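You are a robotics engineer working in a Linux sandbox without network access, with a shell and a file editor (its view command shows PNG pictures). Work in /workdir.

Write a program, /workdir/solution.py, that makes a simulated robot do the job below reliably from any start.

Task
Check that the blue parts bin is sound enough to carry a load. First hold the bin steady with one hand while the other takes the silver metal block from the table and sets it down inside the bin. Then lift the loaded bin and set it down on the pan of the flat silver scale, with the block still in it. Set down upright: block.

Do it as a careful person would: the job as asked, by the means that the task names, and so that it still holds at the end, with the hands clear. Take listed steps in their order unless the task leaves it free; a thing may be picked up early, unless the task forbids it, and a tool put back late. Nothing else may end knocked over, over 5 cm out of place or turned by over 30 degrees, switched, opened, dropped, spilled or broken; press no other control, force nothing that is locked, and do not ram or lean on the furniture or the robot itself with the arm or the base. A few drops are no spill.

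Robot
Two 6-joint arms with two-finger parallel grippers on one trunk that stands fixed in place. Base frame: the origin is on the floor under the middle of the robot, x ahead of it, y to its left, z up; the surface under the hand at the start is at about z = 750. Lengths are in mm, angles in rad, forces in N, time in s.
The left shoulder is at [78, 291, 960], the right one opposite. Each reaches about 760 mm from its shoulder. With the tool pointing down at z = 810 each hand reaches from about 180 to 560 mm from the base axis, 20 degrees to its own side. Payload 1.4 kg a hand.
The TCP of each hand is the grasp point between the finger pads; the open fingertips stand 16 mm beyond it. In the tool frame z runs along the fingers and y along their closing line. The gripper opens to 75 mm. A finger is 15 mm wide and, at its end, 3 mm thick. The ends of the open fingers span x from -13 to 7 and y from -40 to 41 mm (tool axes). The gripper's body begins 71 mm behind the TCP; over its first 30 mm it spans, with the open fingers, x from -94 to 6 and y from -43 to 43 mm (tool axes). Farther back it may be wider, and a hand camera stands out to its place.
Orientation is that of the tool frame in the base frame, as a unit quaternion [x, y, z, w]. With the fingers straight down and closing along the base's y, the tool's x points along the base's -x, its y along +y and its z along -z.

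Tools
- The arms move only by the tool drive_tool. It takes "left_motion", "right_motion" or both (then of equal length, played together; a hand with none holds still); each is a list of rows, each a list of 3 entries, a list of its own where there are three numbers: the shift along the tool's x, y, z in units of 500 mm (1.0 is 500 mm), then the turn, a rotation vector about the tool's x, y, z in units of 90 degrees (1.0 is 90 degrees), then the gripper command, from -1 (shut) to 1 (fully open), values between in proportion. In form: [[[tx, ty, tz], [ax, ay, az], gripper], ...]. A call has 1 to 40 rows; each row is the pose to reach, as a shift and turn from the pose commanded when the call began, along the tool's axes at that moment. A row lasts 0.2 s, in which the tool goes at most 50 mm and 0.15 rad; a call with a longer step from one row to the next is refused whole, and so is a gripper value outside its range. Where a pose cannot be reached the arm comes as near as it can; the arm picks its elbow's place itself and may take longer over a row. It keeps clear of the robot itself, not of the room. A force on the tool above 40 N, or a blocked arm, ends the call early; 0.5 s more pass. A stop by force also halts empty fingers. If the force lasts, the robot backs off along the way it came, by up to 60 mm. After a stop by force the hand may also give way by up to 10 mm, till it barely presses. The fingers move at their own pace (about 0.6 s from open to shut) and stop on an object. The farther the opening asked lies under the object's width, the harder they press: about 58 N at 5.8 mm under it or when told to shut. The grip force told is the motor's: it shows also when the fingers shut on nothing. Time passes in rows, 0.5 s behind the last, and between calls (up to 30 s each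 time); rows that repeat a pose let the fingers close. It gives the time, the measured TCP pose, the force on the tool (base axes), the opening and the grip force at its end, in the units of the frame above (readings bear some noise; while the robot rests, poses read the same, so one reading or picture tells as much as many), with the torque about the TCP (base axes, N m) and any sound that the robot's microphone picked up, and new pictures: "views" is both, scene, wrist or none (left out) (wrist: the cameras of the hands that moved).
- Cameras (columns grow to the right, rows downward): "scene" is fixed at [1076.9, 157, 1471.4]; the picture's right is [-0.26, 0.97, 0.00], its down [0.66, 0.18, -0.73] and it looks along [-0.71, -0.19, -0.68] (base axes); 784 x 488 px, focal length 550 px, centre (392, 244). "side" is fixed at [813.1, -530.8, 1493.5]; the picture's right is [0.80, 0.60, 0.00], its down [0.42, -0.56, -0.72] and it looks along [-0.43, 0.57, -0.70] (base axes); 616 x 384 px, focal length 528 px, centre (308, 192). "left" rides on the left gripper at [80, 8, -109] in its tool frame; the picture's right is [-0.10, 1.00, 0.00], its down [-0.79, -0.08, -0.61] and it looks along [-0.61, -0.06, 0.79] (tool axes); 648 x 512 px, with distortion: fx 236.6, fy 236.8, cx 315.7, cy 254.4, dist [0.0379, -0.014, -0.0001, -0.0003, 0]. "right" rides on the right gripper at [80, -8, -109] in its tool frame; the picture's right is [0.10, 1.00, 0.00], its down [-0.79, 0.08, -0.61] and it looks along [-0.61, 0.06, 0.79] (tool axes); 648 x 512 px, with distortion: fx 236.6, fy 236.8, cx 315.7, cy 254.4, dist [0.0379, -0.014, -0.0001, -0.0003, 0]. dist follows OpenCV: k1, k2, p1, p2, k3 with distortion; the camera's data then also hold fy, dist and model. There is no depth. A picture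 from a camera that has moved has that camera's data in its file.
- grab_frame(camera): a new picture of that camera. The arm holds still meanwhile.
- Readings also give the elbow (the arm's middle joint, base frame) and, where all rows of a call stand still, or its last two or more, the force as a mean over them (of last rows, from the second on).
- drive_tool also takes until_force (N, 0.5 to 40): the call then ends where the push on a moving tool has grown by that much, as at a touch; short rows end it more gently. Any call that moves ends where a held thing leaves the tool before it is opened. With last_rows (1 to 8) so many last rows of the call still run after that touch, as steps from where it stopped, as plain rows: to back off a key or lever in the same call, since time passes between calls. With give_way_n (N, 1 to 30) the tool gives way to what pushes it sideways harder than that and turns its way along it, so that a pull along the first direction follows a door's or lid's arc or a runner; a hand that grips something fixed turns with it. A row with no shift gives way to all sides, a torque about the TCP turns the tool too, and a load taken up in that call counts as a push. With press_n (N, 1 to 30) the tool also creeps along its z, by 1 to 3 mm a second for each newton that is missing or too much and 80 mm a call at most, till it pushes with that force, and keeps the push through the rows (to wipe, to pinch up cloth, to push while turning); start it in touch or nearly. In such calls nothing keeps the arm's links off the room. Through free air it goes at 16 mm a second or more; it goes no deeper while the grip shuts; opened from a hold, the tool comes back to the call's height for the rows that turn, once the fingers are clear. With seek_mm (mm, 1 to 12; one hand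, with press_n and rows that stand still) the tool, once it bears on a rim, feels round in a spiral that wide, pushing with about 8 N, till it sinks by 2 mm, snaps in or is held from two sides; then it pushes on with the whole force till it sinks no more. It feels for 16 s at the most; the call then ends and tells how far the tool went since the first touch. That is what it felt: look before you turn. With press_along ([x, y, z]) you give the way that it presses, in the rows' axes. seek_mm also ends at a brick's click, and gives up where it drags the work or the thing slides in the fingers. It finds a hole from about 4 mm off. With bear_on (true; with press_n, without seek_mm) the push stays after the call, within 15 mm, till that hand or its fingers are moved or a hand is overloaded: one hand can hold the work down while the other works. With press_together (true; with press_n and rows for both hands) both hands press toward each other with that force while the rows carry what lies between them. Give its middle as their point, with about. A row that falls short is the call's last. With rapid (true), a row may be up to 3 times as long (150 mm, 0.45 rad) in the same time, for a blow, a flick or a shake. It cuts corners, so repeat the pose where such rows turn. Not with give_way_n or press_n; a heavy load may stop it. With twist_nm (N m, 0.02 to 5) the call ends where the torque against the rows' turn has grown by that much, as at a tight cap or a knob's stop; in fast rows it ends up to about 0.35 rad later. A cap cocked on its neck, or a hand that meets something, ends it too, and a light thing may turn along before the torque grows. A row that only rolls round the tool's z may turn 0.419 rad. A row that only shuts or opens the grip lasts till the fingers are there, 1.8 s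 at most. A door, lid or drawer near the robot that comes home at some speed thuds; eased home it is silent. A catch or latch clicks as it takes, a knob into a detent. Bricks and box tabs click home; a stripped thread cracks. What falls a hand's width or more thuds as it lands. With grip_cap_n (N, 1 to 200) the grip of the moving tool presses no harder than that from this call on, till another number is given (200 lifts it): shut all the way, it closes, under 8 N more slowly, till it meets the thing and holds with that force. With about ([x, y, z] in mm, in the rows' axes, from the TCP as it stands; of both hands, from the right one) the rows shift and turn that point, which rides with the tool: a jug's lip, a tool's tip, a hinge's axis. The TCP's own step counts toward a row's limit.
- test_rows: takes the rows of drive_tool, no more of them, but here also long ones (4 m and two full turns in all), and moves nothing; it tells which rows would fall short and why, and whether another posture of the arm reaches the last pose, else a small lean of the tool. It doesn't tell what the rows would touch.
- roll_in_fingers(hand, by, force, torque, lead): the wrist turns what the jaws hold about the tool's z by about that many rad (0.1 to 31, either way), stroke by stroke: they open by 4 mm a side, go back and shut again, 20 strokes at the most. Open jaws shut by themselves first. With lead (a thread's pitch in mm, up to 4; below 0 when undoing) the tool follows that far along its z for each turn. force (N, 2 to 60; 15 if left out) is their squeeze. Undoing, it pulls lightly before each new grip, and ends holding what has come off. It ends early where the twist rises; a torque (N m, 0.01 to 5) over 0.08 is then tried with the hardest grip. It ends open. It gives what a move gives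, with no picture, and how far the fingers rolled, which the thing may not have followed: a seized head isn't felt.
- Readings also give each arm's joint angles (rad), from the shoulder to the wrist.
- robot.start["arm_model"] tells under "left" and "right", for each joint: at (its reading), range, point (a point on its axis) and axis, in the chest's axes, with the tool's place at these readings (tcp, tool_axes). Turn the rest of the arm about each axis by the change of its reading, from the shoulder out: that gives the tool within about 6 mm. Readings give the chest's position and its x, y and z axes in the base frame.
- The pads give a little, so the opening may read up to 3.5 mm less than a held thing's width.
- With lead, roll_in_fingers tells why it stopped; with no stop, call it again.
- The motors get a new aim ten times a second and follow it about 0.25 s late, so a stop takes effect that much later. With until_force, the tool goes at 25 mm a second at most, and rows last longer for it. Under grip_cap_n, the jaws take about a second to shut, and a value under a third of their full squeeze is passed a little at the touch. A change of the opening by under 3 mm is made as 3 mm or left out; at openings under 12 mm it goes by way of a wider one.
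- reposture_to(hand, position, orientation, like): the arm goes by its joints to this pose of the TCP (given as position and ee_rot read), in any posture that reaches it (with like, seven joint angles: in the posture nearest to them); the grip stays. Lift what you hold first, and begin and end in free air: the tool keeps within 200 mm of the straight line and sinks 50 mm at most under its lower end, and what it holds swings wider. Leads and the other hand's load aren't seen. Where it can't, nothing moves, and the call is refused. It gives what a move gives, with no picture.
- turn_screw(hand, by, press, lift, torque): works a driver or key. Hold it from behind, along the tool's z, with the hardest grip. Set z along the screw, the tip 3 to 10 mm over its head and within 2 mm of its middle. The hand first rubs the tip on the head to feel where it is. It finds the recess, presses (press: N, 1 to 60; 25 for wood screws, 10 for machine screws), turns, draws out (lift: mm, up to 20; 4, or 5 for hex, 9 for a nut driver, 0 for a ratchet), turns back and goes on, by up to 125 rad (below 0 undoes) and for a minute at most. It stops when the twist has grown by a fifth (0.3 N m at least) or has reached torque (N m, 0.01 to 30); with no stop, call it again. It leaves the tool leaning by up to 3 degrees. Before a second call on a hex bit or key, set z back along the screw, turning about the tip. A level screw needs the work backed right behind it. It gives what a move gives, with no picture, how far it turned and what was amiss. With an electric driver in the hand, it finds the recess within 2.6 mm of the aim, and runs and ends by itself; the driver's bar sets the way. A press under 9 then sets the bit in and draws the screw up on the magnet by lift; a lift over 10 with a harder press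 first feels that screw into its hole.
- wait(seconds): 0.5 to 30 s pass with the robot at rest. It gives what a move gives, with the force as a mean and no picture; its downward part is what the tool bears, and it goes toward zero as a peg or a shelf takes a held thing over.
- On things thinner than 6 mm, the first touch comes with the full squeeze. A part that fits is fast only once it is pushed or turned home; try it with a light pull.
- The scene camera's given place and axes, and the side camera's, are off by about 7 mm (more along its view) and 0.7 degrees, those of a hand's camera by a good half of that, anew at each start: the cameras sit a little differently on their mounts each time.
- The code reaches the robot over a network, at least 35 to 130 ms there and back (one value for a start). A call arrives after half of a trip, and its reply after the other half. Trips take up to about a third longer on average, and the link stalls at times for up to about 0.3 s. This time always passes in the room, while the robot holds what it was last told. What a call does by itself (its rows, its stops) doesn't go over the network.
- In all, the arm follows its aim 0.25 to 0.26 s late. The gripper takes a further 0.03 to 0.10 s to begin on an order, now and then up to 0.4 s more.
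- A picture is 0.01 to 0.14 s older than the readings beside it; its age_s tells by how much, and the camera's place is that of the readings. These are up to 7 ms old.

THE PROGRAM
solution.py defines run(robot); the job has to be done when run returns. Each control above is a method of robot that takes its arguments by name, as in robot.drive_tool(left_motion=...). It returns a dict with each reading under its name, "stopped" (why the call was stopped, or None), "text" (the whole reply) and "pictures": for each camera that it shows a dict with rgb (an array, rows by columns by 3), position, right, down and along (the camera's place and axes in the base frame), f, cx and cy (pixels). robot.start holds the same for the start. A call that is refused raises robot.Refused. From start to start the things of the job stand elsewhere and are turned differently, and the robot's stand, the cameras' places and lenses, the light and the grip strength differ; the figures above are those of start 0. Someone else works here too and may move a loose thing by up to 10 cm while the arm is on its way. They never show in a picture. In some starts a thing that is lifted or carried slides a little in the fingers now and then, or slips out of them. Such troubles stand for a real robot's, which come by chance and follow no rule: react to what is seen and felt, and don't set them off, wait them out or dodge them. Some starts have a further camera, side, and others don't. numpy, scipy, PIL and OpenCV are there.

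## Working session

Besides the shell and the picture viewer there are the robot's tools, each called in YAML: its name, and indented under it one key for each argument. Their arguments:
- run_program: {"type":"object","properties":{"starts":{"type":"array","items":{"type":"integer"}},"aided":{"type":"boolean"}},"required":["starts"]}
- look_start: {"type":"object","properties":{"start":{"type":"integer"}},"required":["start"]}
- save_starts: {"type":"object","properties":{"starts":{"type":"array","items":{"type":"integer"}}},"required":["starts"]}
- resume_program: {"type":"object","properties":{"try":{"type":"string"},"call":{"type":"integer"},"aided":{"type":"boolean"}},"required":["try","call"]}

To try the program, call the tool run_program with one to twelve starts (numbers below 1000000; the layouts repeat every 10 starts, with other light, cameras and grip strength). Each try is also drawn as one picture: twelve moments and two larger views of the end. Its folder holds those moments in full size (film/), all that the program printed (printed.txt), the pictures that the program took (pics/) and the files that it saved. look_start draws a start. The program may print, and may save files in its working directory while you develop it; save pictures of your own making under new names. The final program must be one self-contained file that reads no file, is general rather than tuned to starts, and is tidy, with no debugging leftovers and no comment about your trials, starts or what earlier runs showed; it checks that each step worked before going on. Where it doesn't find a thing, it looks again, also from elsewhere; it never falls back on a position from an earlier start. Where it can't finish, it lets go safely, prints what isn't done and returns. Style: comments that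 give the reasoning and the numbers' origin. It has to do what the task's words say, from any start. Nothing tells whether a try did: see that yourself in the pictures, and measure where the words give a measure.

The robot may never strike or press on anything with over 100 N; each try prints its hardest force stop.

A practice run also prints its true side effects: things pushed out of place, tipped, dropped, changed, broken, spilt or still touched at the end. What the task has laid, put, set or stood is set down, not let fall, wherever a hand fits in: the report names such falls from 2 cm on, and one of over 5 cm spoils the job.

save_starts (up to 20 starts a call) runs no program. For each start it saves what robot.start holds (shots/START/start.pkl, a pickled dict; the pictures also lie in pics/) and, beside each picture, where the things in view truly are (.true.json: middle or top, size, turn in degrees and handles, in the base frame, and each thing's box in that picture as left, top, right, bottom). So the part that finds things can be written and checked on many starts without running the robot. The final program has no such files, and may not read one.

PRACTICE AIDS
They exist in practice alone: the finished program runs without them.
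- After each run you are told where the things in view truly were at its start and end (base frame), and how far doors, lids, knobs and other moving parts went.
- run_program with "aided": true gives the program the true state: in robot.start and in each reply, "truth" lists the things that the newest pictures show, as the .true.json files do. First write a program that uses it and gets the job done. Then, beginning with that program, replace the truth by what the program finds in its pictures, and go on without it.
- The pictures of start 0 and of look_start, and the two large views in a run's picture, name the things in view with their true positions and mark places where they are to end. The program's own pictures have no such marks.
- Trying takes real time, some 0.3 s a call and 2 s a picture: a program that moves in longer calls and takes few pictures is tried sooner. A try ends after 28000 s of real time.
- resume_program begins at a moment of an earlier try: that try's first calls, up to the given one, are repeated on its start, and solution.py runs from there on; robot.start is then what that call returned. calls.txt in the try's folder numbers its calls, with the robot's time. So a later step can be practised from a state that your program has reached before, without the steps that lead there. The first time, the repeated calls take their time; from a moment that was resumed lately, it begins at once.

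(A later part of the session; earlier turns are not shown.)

```bash
cd /workdir; cat src/d_vision.py
```

```text
# ---------------------------------------------------------------- seeing

def sample(image, pixels):
    """Bilinear values of a one-channel image at an array of (column, row)."""
    return map_coordinates(image, [pixels[..., 1], pixels[..., 0]], order=1, mode="nearest")


def corrected(pose, error, pivot):
    """The pose after a small correction: a shift, and a turn about pivot (six numbers)."""
    axes = turn(error[3:])
    return pivot + axes @ (pose[0] - pivot) + error[:3], axes @ pose[1]


def spread(shift, angle):
    return np.r_[[shift] * 3, [angle] * 3]


class View:
    """A picture, the camera that took it, and how far that camera is off its given pose."""

    def __init__(self, camera, picture, error, leeway, pivot=None):
        self.camera = camera
        self.given = np.array(picture["position"]), np.array([picture[k] for k in ("right", "down", "along")]).T
        self.error, self.expected, self.leeway = np.array(error), np.array(error), leeway
        self.pivot = self.given[0] if pivot is None else pivot
        self.focal = np.array([picture["f"], picture.get("fy", picture["f"])])
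        self.centre = np.array([picture["cx"], picture["cy"]])
        self.distortion = np.array(picture.get("dist", np.zeros(5)), float)
        rgb = cv2.GaussianBlur(np.asarray(picture["rgb"], np.float32), (0, 0), 0.8)
        self.size = np.array(rgb.shape[1::-1])
        self.light = np.log(rgb.mean(2) + 15)
        # One number parts the three materials in light and in shade: the wooden table
        # is at 0.12 to 0.3, bare metal near 0 and the bin at -0.3 to -0.6.
        self.warmth = (rgb[..., 0] - rgb[..., 2]) / (rgb[..., 0] + rgb[..., 2] + 20)
        self.blue = np.clip((-self.warmth - 0.12) / 0.2, 0, 1)
        # The same against the light of the neighbourhood: here a blurred edge stays in its place.
        self.chill = (rgb[..., 2] - rgb[..., 0]) / cv2.GaussianBlur(rgb[..., 0] + rgb[..., 2] + 20, (0, 0), 5)
        self.open = np.ones(self.light.shape, bool)  # where nothing known stands in the way
        # Cameras differ in colour cast and exposure, so metal is told from the table as this one sees it.
        x, y = combinations(np.arange(250, 700, 10), np.arange(-400, 200, 10))
        pixels = self.project(np.c_[x, y, np.full(len(x), TABLE_Z)])
        table = pixels[self.look_up(self.warmth, pixels) > 0.04]
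        wood_warmth = np.median(np.r_[self.look_up(self.warmth, table), 0.1])
        wood_light = np.median(np.r_[self.look_up(self.light, table), 4.0])
        grey = np.clip(2.5 - 3.3 * self.warmth / wood_warmth, 0, 1) * np.clip((self.warmth + 0.24) / 0.08, 0, 1)
        # A metal top mirrors the ceiling: it has at least 0.6 of the table's light, dark plastic under 0.5.
        self.metal = grey * np.clip((self.light - wood_light + 0.7) / 0.2, 0, 1)
        self.wood = self.warmth > 0.7 * wood_warmth
        self.other = np.maximum(1 - grey, rgb[..., 0] > 248)  # over-exposed, wood is as white as metal

    @property
    def pose(self):
        return corrected(self.given, self.error, self.pivot)

    def project(self, points, pose=None):
        q = to_local(pose or self.pose, points)
        flat = q[..., :2] / np.maximum(q[..., 2:], 1e-3)  # what is behind lands far outside
        r2 = np.minimum(flat[..., :1] ** 2 + flat[..., 1:] ** 2, 3.5)  # the picture's corners are at 3.1
        return flat * (1 + r2 * (self.distortion[0] + r2 * self.distortion[1])) * self.focal + self.centre

    def rays(self, pixels):
        """Unit vectors along the lines of sight of these pixels."""
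        flat = cv2.undistortPoints(((pixels - self.centre) / self.focal).reshape(-1, 1, 2), np.eye(3), self.distortion)
        rays = np.c_[flat[:, 0], np.ones(len(flat))] @ self.pose[1].T
        return rays / np.linalg.norm(rays, axis=1, keepdims=True)

    def mask(self, test):
        """Where a test of the lines of sight holds, tried at every fourth pixel."""
        pixels = np.stack(np.meshgrid(*[np.arange(1.5, n, 4) for n in self.size]), axis=-1)
        return cv2.resize(test(self.rays(pixels)).reshape(pixels.shape[:2]).astype(np.uint8), tuple(self.size)) > 0

    def hide(self, centres, radii):
        """Leave out what these balls cover."""
        centres = centres - self.pose[0]
        tangent2 = (centres**2).sum(1) - radii**2
        centres, tangents = centres[tangent2 > 0], np.sqrt(tangent2[tangent2 > 0])
        self.open = self.open & ~self.mask(lambda rays: (rays @ centres.T > tangents).any(1))

    def behind(self, bin_pose, z):
        """A copy that also leaves out where the bin, if given, hides things at height z."""
        view, eye = copy(self), self.pose[0]
        if bin_pose is not None:
            covered = self.mask(lambda rays: bin_hits(bin_pose, eye, rays) * -rays[:, 2] < eye[2] - z) & (self.blue > 0.5)
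            view.open = self.open & (cv2.dilate(covered.astype(np.uint8), np.ones((5, 5), np.uint8)) == 0)
        return view

    def magnification(self, point):
        return self.focal[0] / np.linalg.norm(point - self.pose[0])

    def doubt(self, point):
        """By how many mm the camera may misplace this point."""
        return np.hypot(self.leeway[0], self.leeway[3] * np.linalg.norm(point - self.pose[0]))

    def align(self, seen, pose):
        """Correct the camera so that what it has seen at one pose is at the other."""
        place, axes = compose(compose(pose, inverse(seen)), self.pose)
        axes = axes @ self.given[1].T
        self.error = np.r_[place - self.pivot - axes @ (self.given[0] - self.pivot), turn_vector(axes)]

    def look_up(self, image, pixels):
        """Nearest values of an image; zero outside the picture and behind the robot."""
        column, row = (np.clip(pixels[..., k] + 1.5, 0, self.size[k] + 1).astype(int) for k in (0, 1))
        return np.pad(image * self.open, 1)[row, column]

    def shows(self, pixels):
        return self.look_up(self.open, pixels)

    def grain(self, shape, blur):
        """Per pixel, a complex number whose angle is twice that of the edge there; its size is 1 at a clear edge."""
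        total, energy = 0, 0
        for image in [self.blue] if shape is BIN_SHAPE else [self.light, 3 * self.chill]:
            image = cv2.GaussianBlur(image, (0, 0), blur)
            slope = (cv2.Sobel(image, -1, 1, 0) + 1j * cv2.Sobel(image, -1, 0, 1)) * blur / 8
            total, energy = total - slope**2, energy + np.abs(slope) ** 2
        return total / (energy + 0.04**2)


CROSS = np.array([(0, 0), (1, 0), (-1, 0), (0, 1), (0, -1)])
BIN_CORE = np.c_[40 * CROSS, np.full(len(CROSS), 30)]


class Shape:
    """Points along a thing's edges, each with the edge's direction and the normals of the two faces there."""

    def __init__(self, edges, step, half=None, foot=0.0):
        """half gives the half sizes of a flat metal top and its height; foot is the height of the table."""
        rows = []
        for start, end, *normals in edges:
            way = np.subtract(end, start)
            length = np.linalg.norm(way)
            count = max(round(length / step), 1)
            rows += [(start + way * (k + 0.5) / count, way / length, *normals) for k in range(count)]
        self.points, self.directions, *self.normals = np.array(rows, float).transpose(1, 0, 2)
        self.weights, self.core = np.ones(len(rows)), BIN_CORE
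        if half is not None:
            self.core = np.c_[0.7 * half[:2].min() * CROSS, np.full(len(CROSS), half[2])]
            # Upright metal faces mirror the table and fade into it; a top mirrors the ceiling.
            self.weights += 2 * (self.points[:, 2] > half[2] - 1e-3)
            signs = np.array([(x, y) for x in (-1, 0, 1) for y in (-1, 0, 1) if x or y])
            self.top = np.c_[0.65 * signs * half[:2], np.full(8, half[2])]
            self.around = np.c_[signs * (half[:2] + 25), np.full(8, foot)]


def box_edges(corner):
    """The twelve edges of a box; corner gives the corner that belongs to three signs."""
    edges = []
    for axis, first, second in itertools.product(range(3), (-1, 1), (-1, 1)):
        along, a, b = np.roll(np.eye(3), -axis, axis=0)
        a, b = first * a, second * b
        edges.append((corner(a + b - along), corner(a + b + along), a, b))
    return edges


def bin_point(x, y, z, inset=0.0):
    """The point of the bin's outside at height z; x and y run from -1 to 1."""
    half = BIN_FOOT + (BIN_TOP - BIN_FOOT) * z / BIN_HEIGHT
    return np.array([x * (half[0] - inset), y * half[1], z])


def bin_model():
    """The bin's edges, and its walls as quadrilaterals."""
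    top, low = BIN_HEIGHT, BIN_FRONT_HEIGHT
    edges = [edge for edge in box_edges(lambda s: bin_point(s[0], s[1], top * (s[2] > 0)))
             if not (edge[2][1] < 0 and edge[3][2] > 0)]  # no rim over the front
    edges.append((bin_point(-1, -1, low, BIN_POST), bin_point(1, -1, low, BIN_POST), (0, -1, 0), UP))
    walls = [[bin_point(x, y, 0) for x, y in ((-1, -1), (1, -1), (1, 1), (-1, 1))]]
    for y, high in ((-1, low), (1, top)):
        walls.append([bin_point(x, y, z) for x, z in ((-1, 0), (1, 0), (1, high), (-1, high))])
    for x in (-1, 1):
        post = [bin_point(x, -1, z, inset) for z, inset in ((low, BIN_POST), (top, BIN_POST), (top, 0), (low, 0))]
        walls += [post, [bin_point(x, y, z) for y, z in ((-1, 0), (1, 0), (1, top), (-1, top))]]
        edges.append((post[0], post[1], (0, -1, 0), UP))
    shape = Shape(edges, 12)
    # In a search the white label on the front would pass for the table under its foot.
    shape.weights[(shape.points[:, 1] < 1 - BIN_FOOT[1]) & (shape.points[:, 2] < 1)] = 0
    return shape, np.array(walls)


def scale_model():
    """The straight parts of the edge of the scale's plate."""
    edges = []
    for normal, along in ((np.roll([s, 0], k), np.roll([0, 1], k)) for s in (-1, 1) for k in (0, 1)):
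        start, end = (np.r_[normal * SCALE + s * along * (SCALE - SCALE_CORNER), SCALE_HEIGHT] for s in (-1, 1))
        edges.append((start, end, UP, UP))
    return Shape(edges, 12, np.r_[SCALE, SCALE_HEIGHT])


def block_model(half):
    return Shape(box_edges(lambda signs: signs * half), 7, half, -half[2])


BIN_SHAPE, BIN_WALLS = bin_model()
SCALE_SHAPE = scale_model()
BLOCK_SHAPE, LYING_SHAPE = block_model(BLOCK), block_model(BLOCK[[0, 2, 1]])


def bin_hits(bin_pose, eye, rays):
    """For each ray from eye, after how many of its lengths it meets the bin (inf if it does not)."""
    eye, rays = to_local(bin_pose, eye), rays @ bin_pose[1]
    corners = BIN_WALLS - eye
    normals = np.cross(corners[:, 1] - corners[:, 0], corners[:, 2] - corners[:, 1])
    sides = np.einsum("wck,nk->nwc", np.cross(corners, np.roll(corners, -1, axis=1)), rays)
    depth = (normals * corners[:, 0]).sum(1) / (rays @ normals.T + 1e-9)
    inside = (sides > 0).all(2) | (sides < 0).all(2)
    return np.where(inside & (depth > 0), depth, np.inf).min(1)


def colour_scores(view, shape, places, axes):
    """For arrays of poses, how surely the thing's top is metal and the table around it is not."""
    top, around = (view.project(places[:, None] + points @ axes.transpose(0, 2, 1)) for points in (shape.top, shape.around))
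    metal, other = (view.look_up(image, pixels).sum(1) / np.maximum(view.shows(pixels).sum(1), 3)
                    for image, pixels in ((view.metal, top), (view.other, around)))
    return np.clip(2.5 * metal - 1.25, 0, 1) * np.clip(4 * other - 0.6, 0, 1)


def edge_scores(view, shape, places, axes, blur):
    """For arrays of poses, how much of the thing's visible edges the picture shows (1 at best)."""
    grain, scores = view.grain(shape, blur), [np.zeros(0)]
    for first in range(0, len(places), 1000):  # in batches, to bound the memory
        place, back = places[first:first + 1000, None], axes[first:first + 1000].transpose(0, 2, 1)
        points = place + shape.points @ back
        eye = ((view.pose[0] - place) @ back.transpose(0, 2, 1))[:, 0]
        a, b = (eye @ normals.T > (shape.points * normals).sum(1) for normals in shape.normals)
        pixels = view.project(points)
        way = (view.project(points + shape.directions @ back) - pixels).view(complex)[..., 0] + 1e-9
        # Within the bin all is blue, so only its outline counts.
        length = np.minimum(np.abs(way), 5) * shape.weights * (a ^ b if shape is BIN_SHAPE else a | b)
        match = (view.look_up(grain, pixels) * way.conj() / way).real
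        # A hidden edge is neither for nor against a pose; it counts half as a missing one.
        scores.append((match * length).sum(1) / ((1 + view.shows(pixels)) / 2 * length + 1e-6).sum(1))
    return np.concatenate(scores)


def find_edges(view, shape, pose, reach):
    """Look across the thing's visible edges, up to reach pixels each way, for the edge in the picture.

    Gives the points looked from (thing's frame), the direction across, the pixel found and its weight.
    """
    eye, points = view.pose[0], to_world(pose, shape.points)
    if shape is BIN_SHAPE:
        # On the outline, a ray passing 2 mm aside meets the bin on one side only.
        aside = np.cross(points - eye, shape.directions @ pose[1].T)
        aside *= 2 / np.linalg.norm(aside, axis=1, keepdims=True)
        a, b = (np.isfinite(bin_hits(pose, eye, points + s * aside - eye)) for s in (1, -1))
        used, sign = a ^ b, np.where(a, 1, -1)
    else:
        sight = to_local(pose, eye) - shape.points
        used, sign = np.any([(sight * normals).sum(1) > 0 for normals in shape.normals], axis=0), 1
    pixels = view.project(points)
    way = view.project(points + shape.directions @ pose[1].T) - pixels
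    across = (sign * np.array([-way[:, 1], way[:, 0]]) / (np.linalg.norm(way, axis=1) + 1e-9)).T
    used &= view.shows(pixels - 3 * across) & view.shows(pixels + 3 * across)
    pixels, across = pixels[used], across[used]

    offsets = np.arange(-reach - 1.0, reach + 1.1, 0.5)
    line = pixels[:, None] + offsets[:, None] * across[:, None]
    light, chill = (profile[:, 4:] - profile[:, :-4] for profile in (sample(view.light, line), sample(view.chill, line)))
    strength = np.hypot(light, 3 * chill)
    if shape is BIN_SHAPE:  # a step towards blue; seen at a slant, a wall mirrors the table and looks grey
        before, after = (sample(view.warmth, line[:, 2:-2] + s * across[:, None]) for s in (-3, 3))
        strength = 3 * np.maximum(chill, 0) * ((before > -0.2) & (after < 0.03) & (before - after > 0.1))
    strength *= view.shows(line[:, 2:-2])
    peaks = np.pad((strength[:, 1:-1] >= strength[:, :-2]) & (strength[:, 1:-1] > strength[:, 2:]), ((0, 0), (1, 1)))
    clear = peaks * strength**2 / (strength**2 + 0.1**2)
    best = (clear * np.exp(-(offsets[2:-2] / reach) ** 2)).argmax(1)
    rows = np.arange(len(best))
    return shape.points[used], across, line[rows, best + 2], clear[rows, best]


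def fit(things, views, reaches=(10, 7, 5, 3, 2, 2)):
    """Move things and cameras, each within its leeway, till the edges lie on those in the pictures.

    things are (shape, pose, leeway). Gives their poses and the share of each one's edges
    found in each view; the views keep their new errors. Edges are sought within reaches (mm).
    """
    prior = np.array([np.zeros(6)] * len(things) + [view.expected for view in views])
    leeway = np.array([thing[2] for thing in things] + [view.leeway for view in views])
    state = np.array([np.zeros(6)] * len(things) + [view.error for view in views])
    shares = np.zeros((len(things), len(views)))
    for span in reaches:
        normal, gradient = np.eye(state.size), ((prior - state) / leeway).ravel()
        for (t, (shape, start, _)), (v, view) in itertools.product(enumerate(things), enumerate(views, len(things))):
            reach = round(np.clip(span * view.magnification(start[0]), 3, 30))
            local, across, found, weight = find_edges(view, shape, corrected(start, state[t], start[0]), reach)

            def misses(change):
                points = to_world(corrected(start, state[t] + change[:6], start[0]), local)
                camera = corrected(view.given, state[v] + change[6:], view.pivot)
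                return ((found - view.project(points, camera)) * across).sum(1)

            miss = misses(np.zeros(12))
            slopes = np.array([(miss - misses(change)) * 100 for change in np.diag(np.r_[leeway[t], leeway[v]]) / 100])
            shares[t, v - len(things)] = (weight * (np.abs(miss) < 1.6)).sum() / (len(miss) + 5)
            # Far misses are mostly other edges. The errors of neighbouring points go together,
            # so each counts as good to 2 pixels only.
            weight = weight / (1 + (2 * miss / reach) ** 2) ** 2 / 2**2
            index = np.r_[6 * t:6 * t + 6, 6 * v:6 * v + 6]
            normal[np.ix_(index, index)] += slopes * weight @ slopes.T
            gradient[index] += slopes * weight @ miss
        state += np.linalg.solve(normal, gradient).reshape(-1, 6) * leeway
        for view, error in zip(views, state[len(things):]):
            view.error = error.copy()
    return [corrected(pose, error, pose[0]) for (_, pose, _), error in zip(things, state)], shares


def search(shape, views, base, reach, step, turns, allowed=None):
    """Try the thing at shifts of up to reach and at turns about the vertical, from the pose base.

    Finds the pose that the views together like best, and gives for each view the
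    score and the pose of its own best match within its camera's leeway of that.
    """
    offsets = step * np.arange(-(reach // step), reach // step + 1.0)
    dx, dy, index = combinations(offsets, offsets, np.arange(len(turns)))
    places, axes = base[0] + np.c_[dx, dy, 0 * dx], (yawed(turns) @ base[1])[index]
    spots = places[::len(turns)]
    free = allowed(spots) if allowed else True
    expected = np.linalg.norm(spots - base[0], axis=1) < 35
    size, total, volumes = (len(offsets), len(offsets), len(turns)), 0, []
    for view in views:
        # First the cheap test: however it is turned, the thing's core has its colour.
        # Near where it is expected, the core may as well be hidden.
        pixels = view.project(spots[:, None] + shape.core)
        core = view.look_up(view.blue if shape is BIN_SHAPE else view.metal, pixels).sum(1)
        likely = core >= 0.5 * ~expected + 0.55 * view.shows(pixels).sum(1)
        tried = np.flatnonzero(np.repeat(free & likely, len(turns)))
        colours = np.ones(len(tried)) if shape is BIN_SHAPE else colour_scores(view, shape, places[tried], axes[tried])
        alive, volume = tried[colours > 0], np.zeros(len(places))
        blur = np.clip(0.5 * step * view.magnification(base[0]), 1.3, 6)  # half a step of the search
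        volume[alive] = colours[colours > 0] * edge_scores(view, shape, places[alive], axes[alive], blur)
        cells = 2 * round(1.5 * view.doubt(base[0]) / step) + 1
        volumes.append((volume.reshape(size), (cells, cells, 3)))
        # Any picture has chance matches of about 0.25; only what is beyond that adds up.
        excess = np.maximum(volume - 0.25, 0).reshape(size)
        total = total + maximum_filter(excess, (cells, cells, 3), mode="wrap") + excess / cells**2
    best, mark, matches = total.argmax(), np.zeros(size, bool), []
    mark.flat[best] = True
    for volume, cells in volumes:
        own = np.where(maximum_filter(mark, cells, mode="wrap"), volume, -1).argmax()
        matches.append((volume.flat[own], (places[own], axes[own])))
    return matches


Sighting = namedtuple("Sighting", "score pose views")
NOTHING = Sighting(0.0, None, [])
SEEN = 0.42  # true matches score 0.45 to 0.9, chance ones up to 0.4
QUARTER_TURNS, END_OVER_END = yawed(np.arange(4) * np.pi / 2), turn([np.pi, 0, 0])
LEVEL = np.array([20, 20, 0.01, 1e-4, 1e-4, 0.2])  # leeway of a thing that rests on something level


def best_of(sightings):
    return max(sightings, key=lambda sighting: sighting.score)


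def search_camera(shape, view, pose):
    """Try many errors of a camera, ever closer round the best; gives the best score and where the thing then seems to be.

    A hand's camera may be tipped by several degrees, which no level pose of a large thing close by makes up for.
    """
    draws, best = np.random.default_rng(0).standard_normal((800, 6)), np.zeros(6)
    for width, blur in ((1.3, 6), (0.5, 3.5), (0.2, 2)):
        errors = best + width * view.leeway * draws
        axes = turn(errors[:, 3:])
        places, axes = view.pivot + axes @ (pose[0] - view.pivot) + errors[:, :3], axes @ pose[1]
        scores = edge_scores(view, shape, places, axes, blur) - 0.006 * ((errors / view.leeway) ** 2).sum(1)
        best = errors[scores.argmax()]
    return scores.max(), corrected(pose, best, view.pivot)


def locate(shape, views, base, reach, step, turns, allowed=None):
    """Search for a thing, then fit it and the cameras that see it. The score adds up over these views."""
    matches = search(shape, views, base, reach, step, np.asarray(turns) * DEG, allowed)
    trust = [score**3 / view.doubt(base[0]) * (score > SEEN) for view, (score, _) in zip(views, matches)]
    if not max(trust):
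        return NOTHING
    pose, seen, total = matches[np.argmax(trust)][1], [], 0.25
    for view, (score, own) in zip(views, matches):
        if shape is BIN_SHAPE and view.camera in OTHER:
            score, own = search_camera(shape, view, pose)
        if score > SEEN:
            seen.append(copy(view))
            seen[-1].align(own, pose)
            total += score - 0.25
    (pose,), _ = fit([(shape, pose, LEVEL)], seen)
    return Sighting(total, pose, seen)


def display_first(views, scale):
    """The scale's outline is the same both ways round; the end with display and button has far more edges."""
    x, y = combinations(np.arange(-40.0, 66.0, 4.0), np.arange(-98.0, -73.0, 4.0))
    strip, votes = np.c_[x, y, np.full(len(x), SCALE_HEIGHT)], 0.0
    for view in views:
        busy = np.abs(view.grain(SCALE_SHAPE, 1.0))
        for way in (1, -1):
            pixels = view.project(to_world(scale, strip * [way, way, 1]))
            votes += way * (view.look_up(busy, pixels) - 0.12 * view.shows(pixels)).sum()
    return scale if votes > 0 else (scale[0], scale[1] @ yawed(np.pi))


def scale_uncovered(views, scale):
    """The largest share of the scale's plate in place of which one of the views shows wood."""
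    x, y = combinations(*(np.linspace(-half, half, 12) for half in SCALE - 12))
    plate = to_world(scale, np.c_[x, y, np.full(len(x), SCALE_HEIGHT)])
    return max(view.look_up(view.wood, view.project(plate)).mean() for view in views)


def same_way(found, before):
    """Of the eight frames that fit the found block, the one that goes best with its pose before."""
    top = before[1][:, 2]
    if abs(top @ found[1][:, 2]) < 0.5:  # the upper end of a toppled block points the way it went
        top = np.sign(top[2]) * (found[0] - before[0]) * [1, 1, 0] + UP
    axes = found[1] if top @ found[1][:, 2] > 0 else found[1] @ END_OVER_END
    return found[0], max(axes @ QUARTER_TURNS, key=lambda axes: np.trace(axes.T @ before[1]))


def long_faces(block):
    """The poses of the block's four long faces: origin in the face's middle, y its outward normal."""
    return [(block[0] + BLOCK[1] * axes[:, 1], axes) for axes in block[1] @ QUARTER_TURNS]


def read_face(view, face):
    """How much of the variation on a long face a label explains: above zero towards +z, below towards -z.

    The label is a lighter or darker patch with a dark line of text. None where the face is not well seen.
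    """
    sight = to_local(face, view.pose[0])
    squareness = sight[1] / np.linalg.norm(sight)
    detail = squareness * view.magnification(face[0])  # pixels per mm
    x, z = combinations(np.arange(-14.0, 15.0), np.arange(-21.0, 22.0))
    pixels = view.project(to_world(face, np.c_[x, 0 * x, z]))
    if squareness < 0.35 or detail < 0.2 or view.shows(pixels).mean() < 0.95:
        return None
    light, plain = sample(view.light, pixels), [np.ones(len(x)), x, z, z**2]

    def regress(columns):
        weights = np.linalg.lstsq(np.transpose(columns), light, rcond=None)[0]
        return weights, np.mean((light - weights @ columns) ** 2)

    def patch(half, middle):  # as blurred as in the picture
        return np.prod([1 + np.tanh((h - np.abs(q)) * detail) for h, q in zip(half, (x, z - middle))], axis=0) / 4

    variation, scores = regress(plain)[1], [0.0]
    for end, off in itertools.product((1, -1), (-3, -1.5, 0, 1.5, 3)):  # the pose may be off by some mm
        weights, rest = regress(plain + [patch(half, end * LABEL_RISE + off) for half in (LABEL, LABEL_TEXT)])
        if weights[-1] < 0:
            scores.append(end * (variation - rest) / (variation + 0.015**2))  # 0.015: the pictures' grain
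    return max(scores, key=abs)


def follow(shape, views, guesses, leeway):
    """Fit a thing that may be off the ground from each of these poses, the likeliest first; the score is the share of edges found."""
    best = NOTHING
    for guess in guesses:
        copies = [copy(view) for view in views]
        (pose,), shares = fit([(shape, guess, leeway)], copies, (24, 18, 13, 10, 7, 5, 3, 2))
        score = np.sort(shares[0])[-2:].mean()  # one view of several may have it hidden
        if score > best.score + 0.04:
            best = Sighting(score, pose, copies)
    return best


def shows_table(views, points):
    """For an array of points at the table's height, whether one of the views has wood there."""
    return np.any([view.look_up(view.other * (view.warmth > -0.02) * (view.warmth < 0.4), view.project(points)) > 0.6
                   for view in views], axis=0)
```

```bash
cd /workdir; cat src/e_motion.py
```

```text
# ---------------------------------------------------------------- arms and cameras

ROW_TIME, MAX_ROWS = 0.2, 40  # from the description of drive_tool, as are the units below
SHIFT_UNIT, TURN_UNIT = 500.0, np.pi / 2
FREE, CAREFUL, GENTLE = 200.0, 110.0, 55.0  # top speeds in mm/s
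RADIAN = 330.0                              # a turn of 1 rad counts as this many mm
HANGING_LAG, MOST_LAG = 45.0, 125.0         # with the bin off the ground the tool hangs 50 to 95 mm from its aim
# How far off a camera may be, from the robot's description; each match of it with the others narrows that.
HAND_LEEWAY, FIXED_LEEWAY, LEAST_LEEWAY = spread(9, 3 * DEG), spread(6, 0.6 * DEG), spread(1.5, 0.15 * DEG)


def way_length(a, b):
    distance, angle = gap(a, b)
    return max(distance, RADIAN * angle)


class Link:
    """The robot, with its latest readings and the pictures taken since."""

    def __init__(self, robot):
        self.robot = robot
        self.reply = robot.start
        self.pictures = dict(robot.start["pictures"])

    def drive(self, hand, rows):
        try:
            self.reply = self.robot.drive_tool(**{hand + "_motion": rows}, views="none")
        except self.robot.Refused as refusal:
            raise Trouble(f"the {hand} arm refused a move: {refusal}")
        self.pictures = {}

    def reposture(self, hand, pose):
        """Command a pose outright, in the arm's present posture. Tells whether the robot agreed."""
        try:
            self.reply = self.robot.reposture_to(hand=hand, position=pose[0].tolist(), like=self.reply[hand + "_joint angles"],
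                                                 orientation=Rotation.from_matrix(pose[1]).as_quat().tolist())
        except self.robot.Refused:
            return False
        self.pictures = {}
        return True

    def picture(self, camera):
        if camera not in self.pictures:
            self.pictures[camera] = self.robot.grab_frame(camera=camera)["pictures"][camera]
        return self.pictures[camera]


class Arm:
    """One arm. Three poses matter: the commanded one (aim), the one read, and the true one.

    The joints are soft, so a load pulls the read pose centimetres off the aim. The true
    pose is a few degrees and mm off the read one; the hand's camera tells by how much.
    """

    def __init__(self, link, hand):
        self.link, self.hand = link, hand
        self.aim = self.read
        self.error, self.leeway = np.zeros(6), HAND_LEEWAY
        self.asked_opening = FULL_OPENING
        self.grip = None     # the tool's pose in the frame of what it grips
        self.origin = None   # where that thing stood, as long as it is off the ground

    @property
    def read(self):
        reply = self.link.reply
        return np.array(reply[self.hand + "_position"]), Rotation.from_quat(reply[self.hand + "_ee_rot"]).as_matrix()

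    @property
    def pose(self):
        return corrected(self.read, self.error, self.read[0])

    @property
    def held_pose(self):
        return compose(self.pose, inverse(self.grip))

    @property
    def opening(self):
        return self.link.reply[self.hand + "_opening"]

    @property
    def has_lost_it(self):
        return self.grip is not None and self.opening < 1  # empty fingers read 0, on the bin's wall about 3

    def balls(self):
        return balls_at(self.hand, self.pose, self.opening)

    def arrive(self, aim):
        """Note the aim that a move ended with, and raise what went wrong in it."""
        stopped, self.aim = self.link.reply["stopped"], aim
        if stopped:  # that puts the aim to where the tool was then, which is not told; so it is set anew
            self.aim = self.read
            self.link.reposture(self.hand, self.aim)
        if self.has_lost_it:
            raise Trouble(f"it slipped out of the {self.hand} hand")
        if stopped:
            raise Trouble(f"the {self.hand} arm stopped: {stopped}")

    def drive(self, aim, speed, rest=1):
        """Take the aim along a straight line, easing in and out, and rest there for some rows."""
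        length = way_length(self.aim, aim)
        self.leeway = np.minimum(self.leeway + HAND_LEEWAY * length / 400, HAND_LEEWAY)  # the error changes with posture
        count = int(np.pi / 2 * length / (speed * ROW_TIME)) + 1
        shares = np.r_[(1 - np.cos(np.pi * np.arange(1, count + 1) / count)) / 2, np.ones(rest)]
        way, fingers = list(zip(*between(self.aim, aim, shares))), 2 * self.asked_opening / FULL_OPENING - 1
        for first in range(0, len(way), MAX_ROWS):
            part = way[first:first + MAX_ROWS]
            steps = [compose(inverse(self.aim), pose) for pose in part]
            self.link.drive(self.hand, [[(shift / SHIFT_UNIT).tolist(), (turn_vector(axes) / TURN_UNIT).tolist(), fingers]
                                        for shift, axes in steps])
            self.arrive(part[-1])

    def move(self, goal, speed, lead=False):
        """Go to a true pose; with lead, the aim stays as far ahead of the tool as it is now."""
        aim = goal[0] - self.error[:3], turn(-self.error[3:]) @ goal[1]
        if lead:
            lag = gap(self.aim, self.read)[0]
            if lag > MOST_LAG:
                raise Trouble(f"something holds the {self.hand} hand back")
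            aim = aim[0] + self.aim[0] - self.read[0], self.aim[1] @ self.read[1].T @ aim[1]
            # drive_tool may take the sag under the bin for a blocked arm, and then lets it drop by 45 mm.
            # So short steps of a hanging load go by the joints, with the check above in place of that one.
            if lag > HANGING_LAG and way_length(self.aim, aim) < 60 and self.link.reposture(self.hand, aim):
                return self.arrive(aim)
        self.drive(aim, speed)

    def settle(self, goal, within, tries=3):
        """Lead the aim by what is still missing, till the tool is within (mm, rad) of a true pose."""
        for _ in range(tries):
            if not differ(self.pose, goal, *within):
                return
            self.move(goal, GENTLE, lead=True)

    def set_opening(self, opening):
        self.asked_opening = opening
        self.drive(self.aim, GENTLE, rest=4)  # the fingers take up to 0.4 s to begin and 0.6 s to shut


class Cameras:
    """Makes views of the latest pictures, and keeps what is learnt about the cameras' errors."""

    def __init__(self, link, arms):
        self.link, self.arms = link, arms
        self.fixed = [camera for camera in link.pictures if camera not in arms]
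        self.mounts = {camera: SimpleNamespace(error=np.zeros(6), leeway=FIXED_LEEWAY) for camera in self.fixed} | arms

    def view(self, camera):
        mount = self.mounts[camera]
        view = View(camera, self.link.picture(camera), mount.error, mount.leeway, mount.read[0] if camera in self.arms else None)
        for arm in self.arms.values():
            centres, radii = arm.balls()
            view.hide(centres, radii + (7 if arm is mount else 15))  # a hand's own place in its picture is better known
        return view

    def views(self, *arms):
        """The views of the fixed cameras and of these hands."""
        return [self.view(camera) for camera in self.fixed + [arm.hand for arm in arms]]

    def adopt(self, sighting):
        for view in sighting.views:
            mount = self.mounts[view.camera]
            mount.error, mount.leeway = view.error, np.maximum(mount.leeway / 2, LEAST_LEEWAY)
        return sighting.pose
```

```bash
cd /workdir; cat src/f_job.py
```

```text
# ---------------------------------------------------------------- the job

ROUNDS = 24        # an untroubled job takes three
MOVED_REACH = 130  # someone may move a thing by 100 mm
FALL_REACH = 240   # and a dropped block may tumble about as far before that
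TABLE_MIDDLE, TABLE_REACH = (460, -30), 430  # this square takes in all that the arms can work at
LAID = np.zeros(3), turn([np.pi / 2, 0, 0])  # the block's frame within that of the lying shape
SURE = {"bin": 0.55, "scale": 0.7, "block": 0.6}  # scores beyond those of chance matches, also of several views
# Where a hand goes to look for a thing that is not found; its camera sees 250 mm around each.
SWEEP = [np.array([x, y, TABLE_Z]) for x, y in ((450, 0), (620, 150), (330, -250), (330, 250), (600, -220))]


class Job:
    """Works in rounds: look where everything is, then do the next step that this calls for."""

    def __init__(self, robot):
        self.link = Link(robot)
        self.arms = {hand: Arm(self.link, hand) for hand in OTHER}
        self.cameras = Cameras(self.link, self.arms)
        self.bin = self.block = self.scale = None  # their poses as last known
        self.home = None       # where the bin last stood on the table
        self.holder = None     # the arm that has the bin by its wall
        self.loaded = False    # whether the block was set down in the bin and still stands there
        self.top_known = True  # whether the block's +z is surely its top; not so after a fall

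    @property
    def free_arms(self):
        return [arm for arm in self.arms.values() if arm is not self.holder]

    def room(self, arm, block=False, is_bare=None):
        return Room(self.bin, self.block if block else None, self.arms[OTHER[arm.hand]].balls(), is_bare)

    # ---- what is the case

    def inside_bin(self, places):
        return box_distance(to_local(self.bin, places)[..., :2], 0, BIN_FOOT - BLOCK[0] / 2) < 0

    def block_stands_in_bin(self):
        return is_upright(self.block) and self.inside_bin(self.block[0])

    def share_over_scale(self):
        """The share of the bin's foot that is over the scale."""
        x, y = combinations(np.linspace(-1, 1, 9), np.linspace(-1, 1, 13))
        foot = to_local(self.scale, to_world(self.bin, np.c_[x, y, 0 * x] * np.r_[BIN_FOOT, 0]))
        return (box_distance(foot[:, :2], 0, SCALE - SCALE_CORNER) < SCALE_CORNER).mean()

    def bin_on_pan(self):
        """Whether the bin's middle is well within the pan, and its foot off the tare button."""
        off = np.abs(to_local(self.scale, self.bin[0]) - PAN)
        return off[:2].max() < 50 and tare_clearance(self.scale, self.bin[0][None], self.bin[1][None])[0] > 2

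    def update_bin(self, pose):
        """The bin has been moved to this pose; a block in it went along."""
        if self.inside_bin(self.block[0]):
            self.block = compose(pose, compose(inverse(self.bin), self.block))
        self.bin = pose

    def rested(self, on_scale):
        """The bin's pose, were it to stand level on the scale or on the table."""
        return standing(*self.bin[0][:2], yaw_of(self.bin), TABLE_Z + SCALE_HEIGHT * on_scale)

    # ---- looking

    def see_bin(self, arms):
        """Find the resting bin: near where it was, else anywhere. With an end hidden it looks the same both ways round."""
        views, found = self.cameras.views(*arms), NOTHING
        if self.bin is not None:
            found = locate(BIN_SHAPE, views, self.bin, MOVED_REACH, 10, np.arange(-90, 90, 7.5))
        if found.score < 0.5:
            found = best_of([found, locate(BIN_SHAPE, views, standing(*TABLE_MIDDLE, 0), TABLE_REACH, 10, np.arange(0, 360, 7.5))])
        return found

    def see_scale(self, arms):
        """Find the scale. Under the bin it would seem to wander, so once known it moves only on clear signs."""
        views = [view.behind(self.bin, TABLE_Z + SCALE_HEIGHT) for view in self.cameras.views(*arms)]
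        if self.scale is None:
            found = locate(SCALE_SHAPE, views, standing(*TABLE_MIDDLE, 0), TABLE_REACH, 10, np.arange(0, 180, 5))
            return found._replace(pose=display_first(found.views, found.pose)) if found.score else found
        fixed = views[:len(self.cameras.fixed)]
        gone = scale_uncovered(fixed, self.scale) > 0.03
        found = locate(SCALE_SHAPE, views if gone else fixed, self.scale, MOVED_REACH, 10, np.arange(-60, 61, 5))
        if gone or found.score >= SURE["scale"] and differ(found.pose, self.scale, 15, 5 * DEG):
            return found
        return Sighting(np.inf, self.scale, [])

    def see_block(self, arms, as_it_was=False):
        """Find the block near where it was: as it was, or else standing or lying, in the bin or on the table.

        Failing that it is sought all over the table, but standing only: many a bright edge passes for a lying block.
        """
        views = self.cameras.views(*arms)
        last = self.block or standing(*TABLE_MIDDLE, 0)
        long_way = last[1][:, 2 if is_lying(last) else 1]
        yaw = np.arctan2(-long_way[0], long_way[1])

        def on_table(places):
            reachable = np.min([np.linalg.norm(places - swivel, axis=1) for swivel in SWIVEL.values()], axis=0) < 700
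            gaps = [box_distance(to_local(pose, places)[:, :2], 0, half) for pose, half in ((self.bin, BIN_FOOT), (self.scale, SCALE))]
            return reachable & (np.min(gaps, axis=0) > 5)

        def attempt(lying, in_bin, middle, reach):
            shape, half, turns = (LYING_SHAPE, BLOCK[0], 18) if lying else (BLOCK_SHAPE, BLOCK[2], 9)
            ground = self.bin[0][2] + BIN_FLOOR if in_bin else TABLE_Z
            found = locate(shape, [view.behind(self.bin, ground + 2 * half) for view in views],
                           standing(*middle[:2], yaw, ground + half), reach, 6, 10 * np.arange(turns),
                           self.inside_bin if in_bin else on_table)
            return found._replace(pose=same_way(compose(found.pose, LAID) if lying else found.pose, last)) if found.score else found

        if as_it_was:
            return attempt(is_lying(last), self.inside_bin(last[0]), last[0], MOVED_REACH)
        found, regions = NOTHING, ((False, last[0], FALL_REACH), (True, self.bin[0], BIN_FOOT[1]))
        if self.block is not None:
            found = best_of(attempt(lying, *region) for lying in (False, True) for region in regions)
        if found.score >= SURE["block"]:
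            return found
        far = attempt(False, False, TABLE_MIDDLE, TABLE_REACH)
        return best_of([found, far._replace(score=far.score - 0.15)])  # so wide a search has better chance matches

    def look_at(self, arm, target, side):
        """Bring this hand's camera to see target from that side, if there is a way."""
        room = self.room(arm, block=True)
        for _, pose in plan_view(arm.hand, target, side, room):
            if plan_route(arm.hand, arm.pose, pose, room, FULL_OPENING):
                self.travel(arm, pose)
                return True
        return False

    def seek(self, name, see):
        """Look for a thing till it is surely seen, if need be with each free hand from several places; else None."""
        last = getattr(self, name)
        targets = SWEEP if last is None else [at_height(last, TABLE_Z + BLOCK[2])[0]] + SWEEP
        found, looker = see(self.free_arms), None
        for target, arm in itertools.product(targets, self.free_arms):
            if found.score >= SURE[name]:
                break
            self.park(looker)
            looker = arm
            if self.look_at(arm, target, UP):
                found = see(self.free_arms)
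        if found.score >= SURE[name]:
            setattr(self, name, self.cameras.adopt(found))
        self.park(looker)
        return found if found.score >= SURE[name] else None

    def find_top(self, found):
        """After a fall the block's ends look alike but for its label: look at face after face till that shows."""
        unread = [k for k, face in enumerate(long_faces(self.block)) if face[1][2, 1] > -0.5]
        looks = [(k, arm) for k in unread for arm in self.free_arms]
        while True:
            for view, k in itertools.product(found.views, list(unread)):
                score = read_face(view, long_faces(found.pose)[k])
                if score is not None and abs(score) > 0.55:  # a label scores over 0.8, a bare face under 0.25
                    self.block = self.block if score > 0 else (self.block[0], self.block[1] @ END_OVER_END)
                    self.top_known = True
                    return
                if score is not None and k in unread:
                    unread.remove(k)
            looks = [look for look in looks if look[0] in unread]
            if not looks:
                # The label may be underneath: then the block is stood up the likelier way, and read again.
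                self.top_known = not is_lying(self.block)
                return
            k, arm = looks.pop(0)
            place, axes = long_faces(self.block)[k]
            if self.look_at(arm, place, (axes[:, 1] + UP) / np.linalg.norm(axes[:, 1] + UP)):
                found = self.see_block([arm], as_it_was=True)
                self.park(arm)

    def survey(self):
        """Look where the three things are. Tells whether the bin stands level."""
        for name, see in (("bin", self.see_bin), ("scale", self.see_scale)):
            if not self.seek(name, see):
                raise Trouble(f"the {name} is not to be seen")
        if self.share_over_scale() > 0.02:  # it may stand on the scale, or lean on its edge
            guesses = [self.rested(on_scale) for on_scale in (True, False)]
            self.bin = follow(BIN_SHAPE, self.cameras.views(*self.free_arms), guesses, spread(12, 5 * DEG)).pose or self.bin
            if lean_of(self.bin) > 3.5 * DEG and self.block is not None:  # 18 mm under one end tip it by 4.6 degrees
                return False
        self.bin = self.rested(self.share_over_scale() > 0.4)
        before = self.block
        found = self.seek("block", self.see_block)
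        if not found:
            if before is not None:  # it may lean on the bin, or be hidden by it
                self.make_room()
            raise Trouble("the block was not to be seen")
        if abs(self.block[1][:, 2] @ (UP if before is None else before[1][:, 2])) < 0.8:
            self.top_known = False
        if not self.top_known:
            self.find_top(found)
        self.loaded = self.loaded and self.block_stands_in_bin()
        return True

    def bare_test(self, vacated):
        """A test of points on the table: whether they are seen to be bare now, or are about to be vacated."""
        views = self.cameras.views(*self.free_arms)
        return lambda points: shows_table(views, points) | vacated(points)

    def watch_block(self, arm):
        """See how the block sits in the fingers: it may have turned about the pads, or slid down."""
        view = self.cameras.view(arm.hand)
        view.leeway = spread(0.01, 1e-4)  # only the block's place in the hand is in question
        guesses = [shifted(compose(arm.pose, compose((np.zeros(3), turn([0, angle * DEG, 0])), inverse(arm.grip))), -drop * UP)
                   for drop in (0, 10) for angle in (0, -12, 12)]
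        found = follow(BLOCK_SHAPE, [view], guesses, spread(5, 5 * DEG))
        if found.score > 0.45:
            arm.grip = compose(inverse(found.pose), arm.pose)

    def watch_bin(self):
        """See how the carried bin hangs: the hand bends under it, and the wall may turn between the pads."""
        arm = self.holder
        guesses = [compose(arm.pose, compose((np.zeros(3), turn([0, angle * DEG, 0])), inverse(arm.grip))) for angle in (0, -12, 12)]
        found = follow(BIN_SHAPE, self.cameras.views(*self.free_arms), guesses, spread(12, 5 * DEG))
        if found.score > 0.45:
            arm.grip = compose(inverse(found.pose), arm.pose)
        self.update_bin(arm.held_pose)

    # ---- small steps

    def travel(self, arm, goal):
        route = plan_route(arm.hand, arm.pose, goal, self.room(arm, block=True), arm.asked_opening)
        if route is None:
            raise Trouble(f"the {arm.hand} hand has no free way")
        for pose in route:
            arm.move(pose, FREE)

    def park(self, arm):
        if arm is not None and differ(arm.pose, PARK[arm.hand], 40, 10 * DEG):
            arm.asked_opening = FULL_OPENING
            self.travel(arm, PARK[arm.hand])

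    def take(self, arm, name, grip, opening, widths, see):
        """Grip the bin or the block. The hand looks twice on its way down, and goes by what its own camera sees."""
        middle, rises = (BIN_HEIGHT / 2 * UP, (130, WALL_RISE)) if name == "bin" else (0, (130, 55))
        thing, arm.asked_opening, seen = getattr(self, name), opening, False
        if name == "block" and self.inside_bin(thing[0]):
            rises = (190, 130)  # still over the rim
        for rise in rises:
            look = plan_look(arm.hand, compose(thing, grip), thing[0] + middle, rise, self.room(arm, block=name == "bin"), opening)
            if rise == rises[0]:
                self.travel(arm, look)
            else:
                arm.move(look, CAREFUL)
            found, before = see([arm]), thing
            if not found.score:
                raise Trouble(f"the {name} is out of sight")
            seen = seen or any(view.camera == arm.hand for view in found.views)
            thing = self.cameras.adopt(found)
            setattr(self, name, thing)
            if differ(thing, before, 30, 12 * DEG):
                raise Trouble(f"the {name} is not where it was")
            look = compose(thing, compose(inverse(before), look))
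        if not seen:
            raise Trouble(f"the {arm.hand} hand does not see the {name}")
        tool = compose(thing, grip)
        if gap(arm.pose, look)[0] > 8:
            arm.move(look, GENTLE)
        arm.move(tool, GENTLE)
        # The hand's height is the least sure: its body may come to rest on the bin's rim, or a fingertip on the table.
        # Pressing on would only drag things. A finger that has landed on top of the thing is 30 mm short.
        short = arm.pose[0][2] - tool[0][2]
        if short > 18:
            raise Trouble(f"something keeps the {arm.hand} hand from the {name}")
        arm.settle(shifted(tool, max(short - 3, 0) * UP), (4.5, 2 * DEG), tries=2)
        grip = compose(inverse(thing), arm.pose)
        arm.set_opening(0)
        if not widths[0] < arm.opening < widths[1]:
            arm.set_opening(opening)
            raise Trouble(f"the {arm.hand} hand did not get hold of the {name}")
        arm.grip = grip

    def bring(self, arm, pose, speed, within=(6, 2 * DEG)):
        """Take the held thing to a pose, making up for the arm's sag.

        Under the bin, friction holds the arm up to 20 mm high or low, by the way its joints
        turn. So the bin goes in steps of 15 mm, each of which makes up for the last.
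        """
        count = int(way_length(arm.held_pose, pose) / 15) + 1 if arm is self.holder else 1
        for step in zip(*between(arm.held_pose, pose, np.arange(1, count + 1) / count)):
            arm.move(compose(step, arm.grip), speed, lead=True)
        arm.settle(compose(pose, arm.grip), within)

    def set_down(self, arm, pose):
        """Lower the held thing from just over a pose till it rests there."""
        arm.move(compose(pose, arm.grip), GENTLE / 2, lead=True)
        # Now the lead that bore the weight is given up. The aim ends 10 mm too low, more than
        # the height can be wrong by; so soft an arm presses with a few newtons then.
        arm.move(compose(shifted(pose, -10 * UP), arm.grip), GENTLE)
        arm.origin = None
        if arm is self.holder:
            self.update_bin(pose)
        else:
            self.block = pose

    def let_go(self, arm):
        """Open the fingers if they are on something, rise till they are over the bin's rim, and park."""
        arm.grip = arm.origin = None
        if arm is self.holder:
            self.holder = None
        if arm.asked_opening == 0 and arm.opening > 1:
            arm.set_opening(WALL_OPENING if arm.opening < BLOCK[0] else LOOSE_OPENING)
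        clear = (TABLE_Z if self.bin is None else self.bin[0][2]) + BIN_HEIGHT - WALL_DEPTH + WALL_RISE
        if arm.pose[0][2] < clear:
            arm.move(at_height(arm.pose, clear), CAREFUL)
        self.park(arm)

    # ---- large steps

    def hold_bin(self, hand, grip):
        arm = self.arms[hand]
        self.park(self.arms[OTHER[hand]])
        self.take(arm, "bin", grip, WALL_OPENING, (1.5, 5.5), self.see_bin)
        self.holder = arm
        # Shutting may have drawn the bin to the fingers by some mm.
        self.bin = self.cameras.adopt(self.see_bin(self.free_arms)) or self.bin
        arm.grip = compose(inverse(self.bin), arm.pose)

    def hold_for_carrying(self):
        """Keep the grip on the bin if it reaches the pan, else take one that does."""
        arm = self.holder
        if arm is not None and np.isfinite(plan_goal(arm.hand, arm.grip, self.bin, self.scale)[0]):
            return
        if arm is not None:
            self.let_go(arm)
        hand, grip = plan_carry(self.bin, self.block, self.scale)
        if hand is None:
            raise Trouble("no grip carries the bin to the pan")
        self.hold_bin(hand, grip)

    def move_block(self, arm, hold, spot):
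        """Take the block by this hold and set it down at spot."""
        self.take(arm, "block", hold, BLOCK_OPENING, (32, 40), lambda arms: self.see_block(arms, as_it_was=True))
        arm.origin = self.block
        for pose in block_way(self.block, spot, self.bin):
            self.bring(arm, pose, CAREFUL)
            self.watch_block(arm)
        tool = compose(spot, arm.grip)
        if np.min(self.room(arm).check_lift(arm.hand, tool[0][None], tool[1][None], LOOSE_OPENING, 60)) < 0:
            raise Trouble("the block has slid too far in the fingers")
        if self.holder is not None and self.holder.has_lost_it:
            raise Trouble("the bin is no longer held")
        self.bring(arm, shifted(spot, 14 * UP), CAREFUL, (6, 1.5 * DEG))
        self.set_down(arm, spot)
        self.loaded = self.block_stands_in_bin()
        self.let_go(arm)

    def load_block(self):
        """The next step towards a block that stands in the bin."""
        held_before = self.holder is not None
        if not held_before:
            _, hand, grip = plan_hold(self.bin, self.block, self.scale)
            if hand is not None:
                self.hold_bin(hand, grip)
        if self.holder is not None:
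            arm, = self.free_arms
            _, hold, spot = plan_loading(arm.hand, self.block, self.bin, self.holder.grip, self.room(arm))
            if hold is not None:
                return self.move_block(arm, hold, spot)
        if self.block_stands_in_bin():  # it fell there, and no hand fits in to set it down anew
            self.loaded = True
        elif held_before and plan_hold(self.bin, self.block, self.scale)[0] < DETOUR_COST:
            self.let_go(self.holder)  # another grip on the bin will do
        elif not self.clear_block():
            self.make_room()

    def clear_block(self):
        """Take a block that is not upright, or can't be loaded from where it is, to a better place; False if no hand can."""
        for arm in self.free_arms:
            self.park(arm)
        is_bare = self.bare_test(lambda points: box_distance(to_local(self.block, points), 0, BLOCK) < 30)
        loader = "right" if self.scale[0][1] > 0 else "left"  # the hand on the scale's side will hold and carry
        plans = [(*plan_clearing(arm.hand, loader, self.block, self.bin, self.room(arm, is_bare=is_bare)), arm)
                 for arm in self.free_arms]
        _, hold, spot, arm = min(plans, key=lambda plan: plan[0])
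        if hold is not None and (not is_upright(self.block) or gap(spot, self.block)[0] > 45):
            self.move_block(arm, hold, spot)
            return True
        if self.holder is None:
            return False
        self.let_go(self.holder)
        return self.clear_block()

    def make_room(self):
        """Carry the bin to where it is less in the way of the block, or easier to load."""
        if self.inside_bin(self.block[0]):
            raise Trouble("the block is out of reach or sight in the bin")
        is_bare = self.bare_test(lambda points: box_distance(to_local(self.bin, points)[..., :2], 0, BIN_TOP) < 15)
        self.hold_for_carrying()
        goal = plan_shift(self.holder.hand, self.holder.grip, self.bin, self.block, is_bare)
        if goal is None:
            raise Trouble("the block can't be loaded, and there is no better place for the bin")
        self.carry_bin(lambda: goal)

    def pan_goal(self):
        """Where the held bin is to go; the scale is looked at again, as it may have been moved."""
        found = self.see_scale(self.free_arms)
        if found.score < SURE["scale"]:
            raise Trouble("the scale is not where it was")
        self.scale = found.pose
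        cost, goal = plan_goal(self.holder.hand, self.holder.grip, self.bin, self.scale)
        if not np.isfinite(cost):
            raise Trouble("the pan is out of reach by this grip")
        return goal

    def carry_bin(self, goal_of):
        """Lift the bin, carry it level and set it down at goal_of(), which is asked anew on the way."""
        self.hold_for_carrying()
        arm, height = self.holder, TABLE_Z + CARRY_HEIGHT
        arm.origin, here = self.bin, at_height(self.rested(False), height)
        self.bring(arm, here, GENTLE)
        for leg in range(12):
            self.watch_bin()
            goal = goal_of()
            distance, angle = gap(here, at_height(goal, height))
            if distance < 12 and angle < 8 * DEG:
                break
            if gap(self.bin, here)[1] > 4 * DEG:
                self.bring(arm, here, GENTLE, (8, 2 * DEG))
            here = plan_leg(arm.hand, arm.grip, here, at_height(goal, height), straight=leg == 0)
            self.bring(arm, here, CAREFUL)
        for rise in (CARRY_HEIGHT - SCALE_HEIGHT - 10, 14, 14):
            self.bring(arm, shifted(goal, rise * UP), GENTLE, (4, 1.2 * DEG))
            self.watch_bin()
            if not differ(self.bin, shifted(goal, 14 * UP), 8, 2.5 * DEG):
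                break
        self.set_down(arm, goal)
        self.let_go(arm)

    def step(self):
        """Do what is due next. Tells whether the job was found done."""
        level, on_table = self.survey(), self.share_over_scale() <= 0.02
        if on_table:
            self.home = self.bin
        if self.loaded and level and self.bin_on_pan() and self.holder is None:
            return True
        if self.loaded:
            self.carry_bin(self.pan_goal)
        elif not on_table and self.home is not None:  # on the scale only one hand would reach it
            self.carry_bin(lambda: self.home)
        else:
            self.load_block()
        return False

    # ---- after a trouble

    def note_slip(self, arm):
        """What slipped out is to be looked for under the hand."""
        if arm is self.holder:
            self.update_bin(arm.held_pose)
            self.update_bin(self.rested(self.share_over_scale() > 0.4))
        else:
            self.block, self.top_known, self.loaded = arm.held_pose, False, False
        arm.grip = arm.origin = None

    def put_back(self, arm, right_here):
        """Set the held thing down where it was taken from, or right under where it is."""
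        ends = arm.held_pose, arm.origin
        way = [at_height(pose, TABLE_Z + CARRY_HEIGHT) for pose in ends] if arm is self.holder else block_way(*ends, self.bin)
        spot = arm.origin
        if right_here or gap(*way)[0] < 30:
            way, spot = [], (np.r_[way[0][0][:2], spot[0][2]], spot[1])
        for pose in way:
            self.bring(arm, pose, GENTLE)
        if arm.held_pose[0][2] > spot[0][2] + 14:
            self.bring(arm, shifted(spot, 14 * UP), GENTLE)
        self.set_down(arm, spot)

    def regroup(self, keep_hold):
        """Put back what is still in the air and clear the hands; one that only steadies the bin may stay."""
        for attempt in range(5):
            try:
                for arm in sorted(self.arms.values(), key=lambda arm: arm is self.holder):
                    if arm.has_lost_it:
                        self.note_slip(arm)
                    if arm.origin is not None:
                        self.put_back(arm, right_here=attempt > 1)
                    elif keep_hold and arm is self.holder and arm.grip is not None:
                        continue
                    self.let_go(arm)
                    arm.error, arm.leeway = np.zeros(6), HAND_LEEWAY  # a false match may have spoilt them
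                return
            except Trouble as trouble:
                print(f"While clearing the hands: {trouble}.")

    def finish(self):
        """Tells whether the job got done."""
        for _ in range(ROUNDS):
            try:
                if self.step():
                    return True
            except Exception as trouble:  # a computation that fails on some picture must not leave things in the air either
                print(f"Trouble: {trouble}.")
                self.regroup(keep_hold=True)
        self.regroup(keep_hold=False)
        return False


def run(robot):
    job = Job(robot)
    if job.finish():
        print("Done: the bin stands on the scale's pan with the block upright in it.")
    elif job.loaded:
        print("Not done: the block stands in the bin, but the bin is not on the scale's pan.")
    else:
        print("Not done: the block does not stand in the bin, and the loaded bin is not on the scale's pan.")
```

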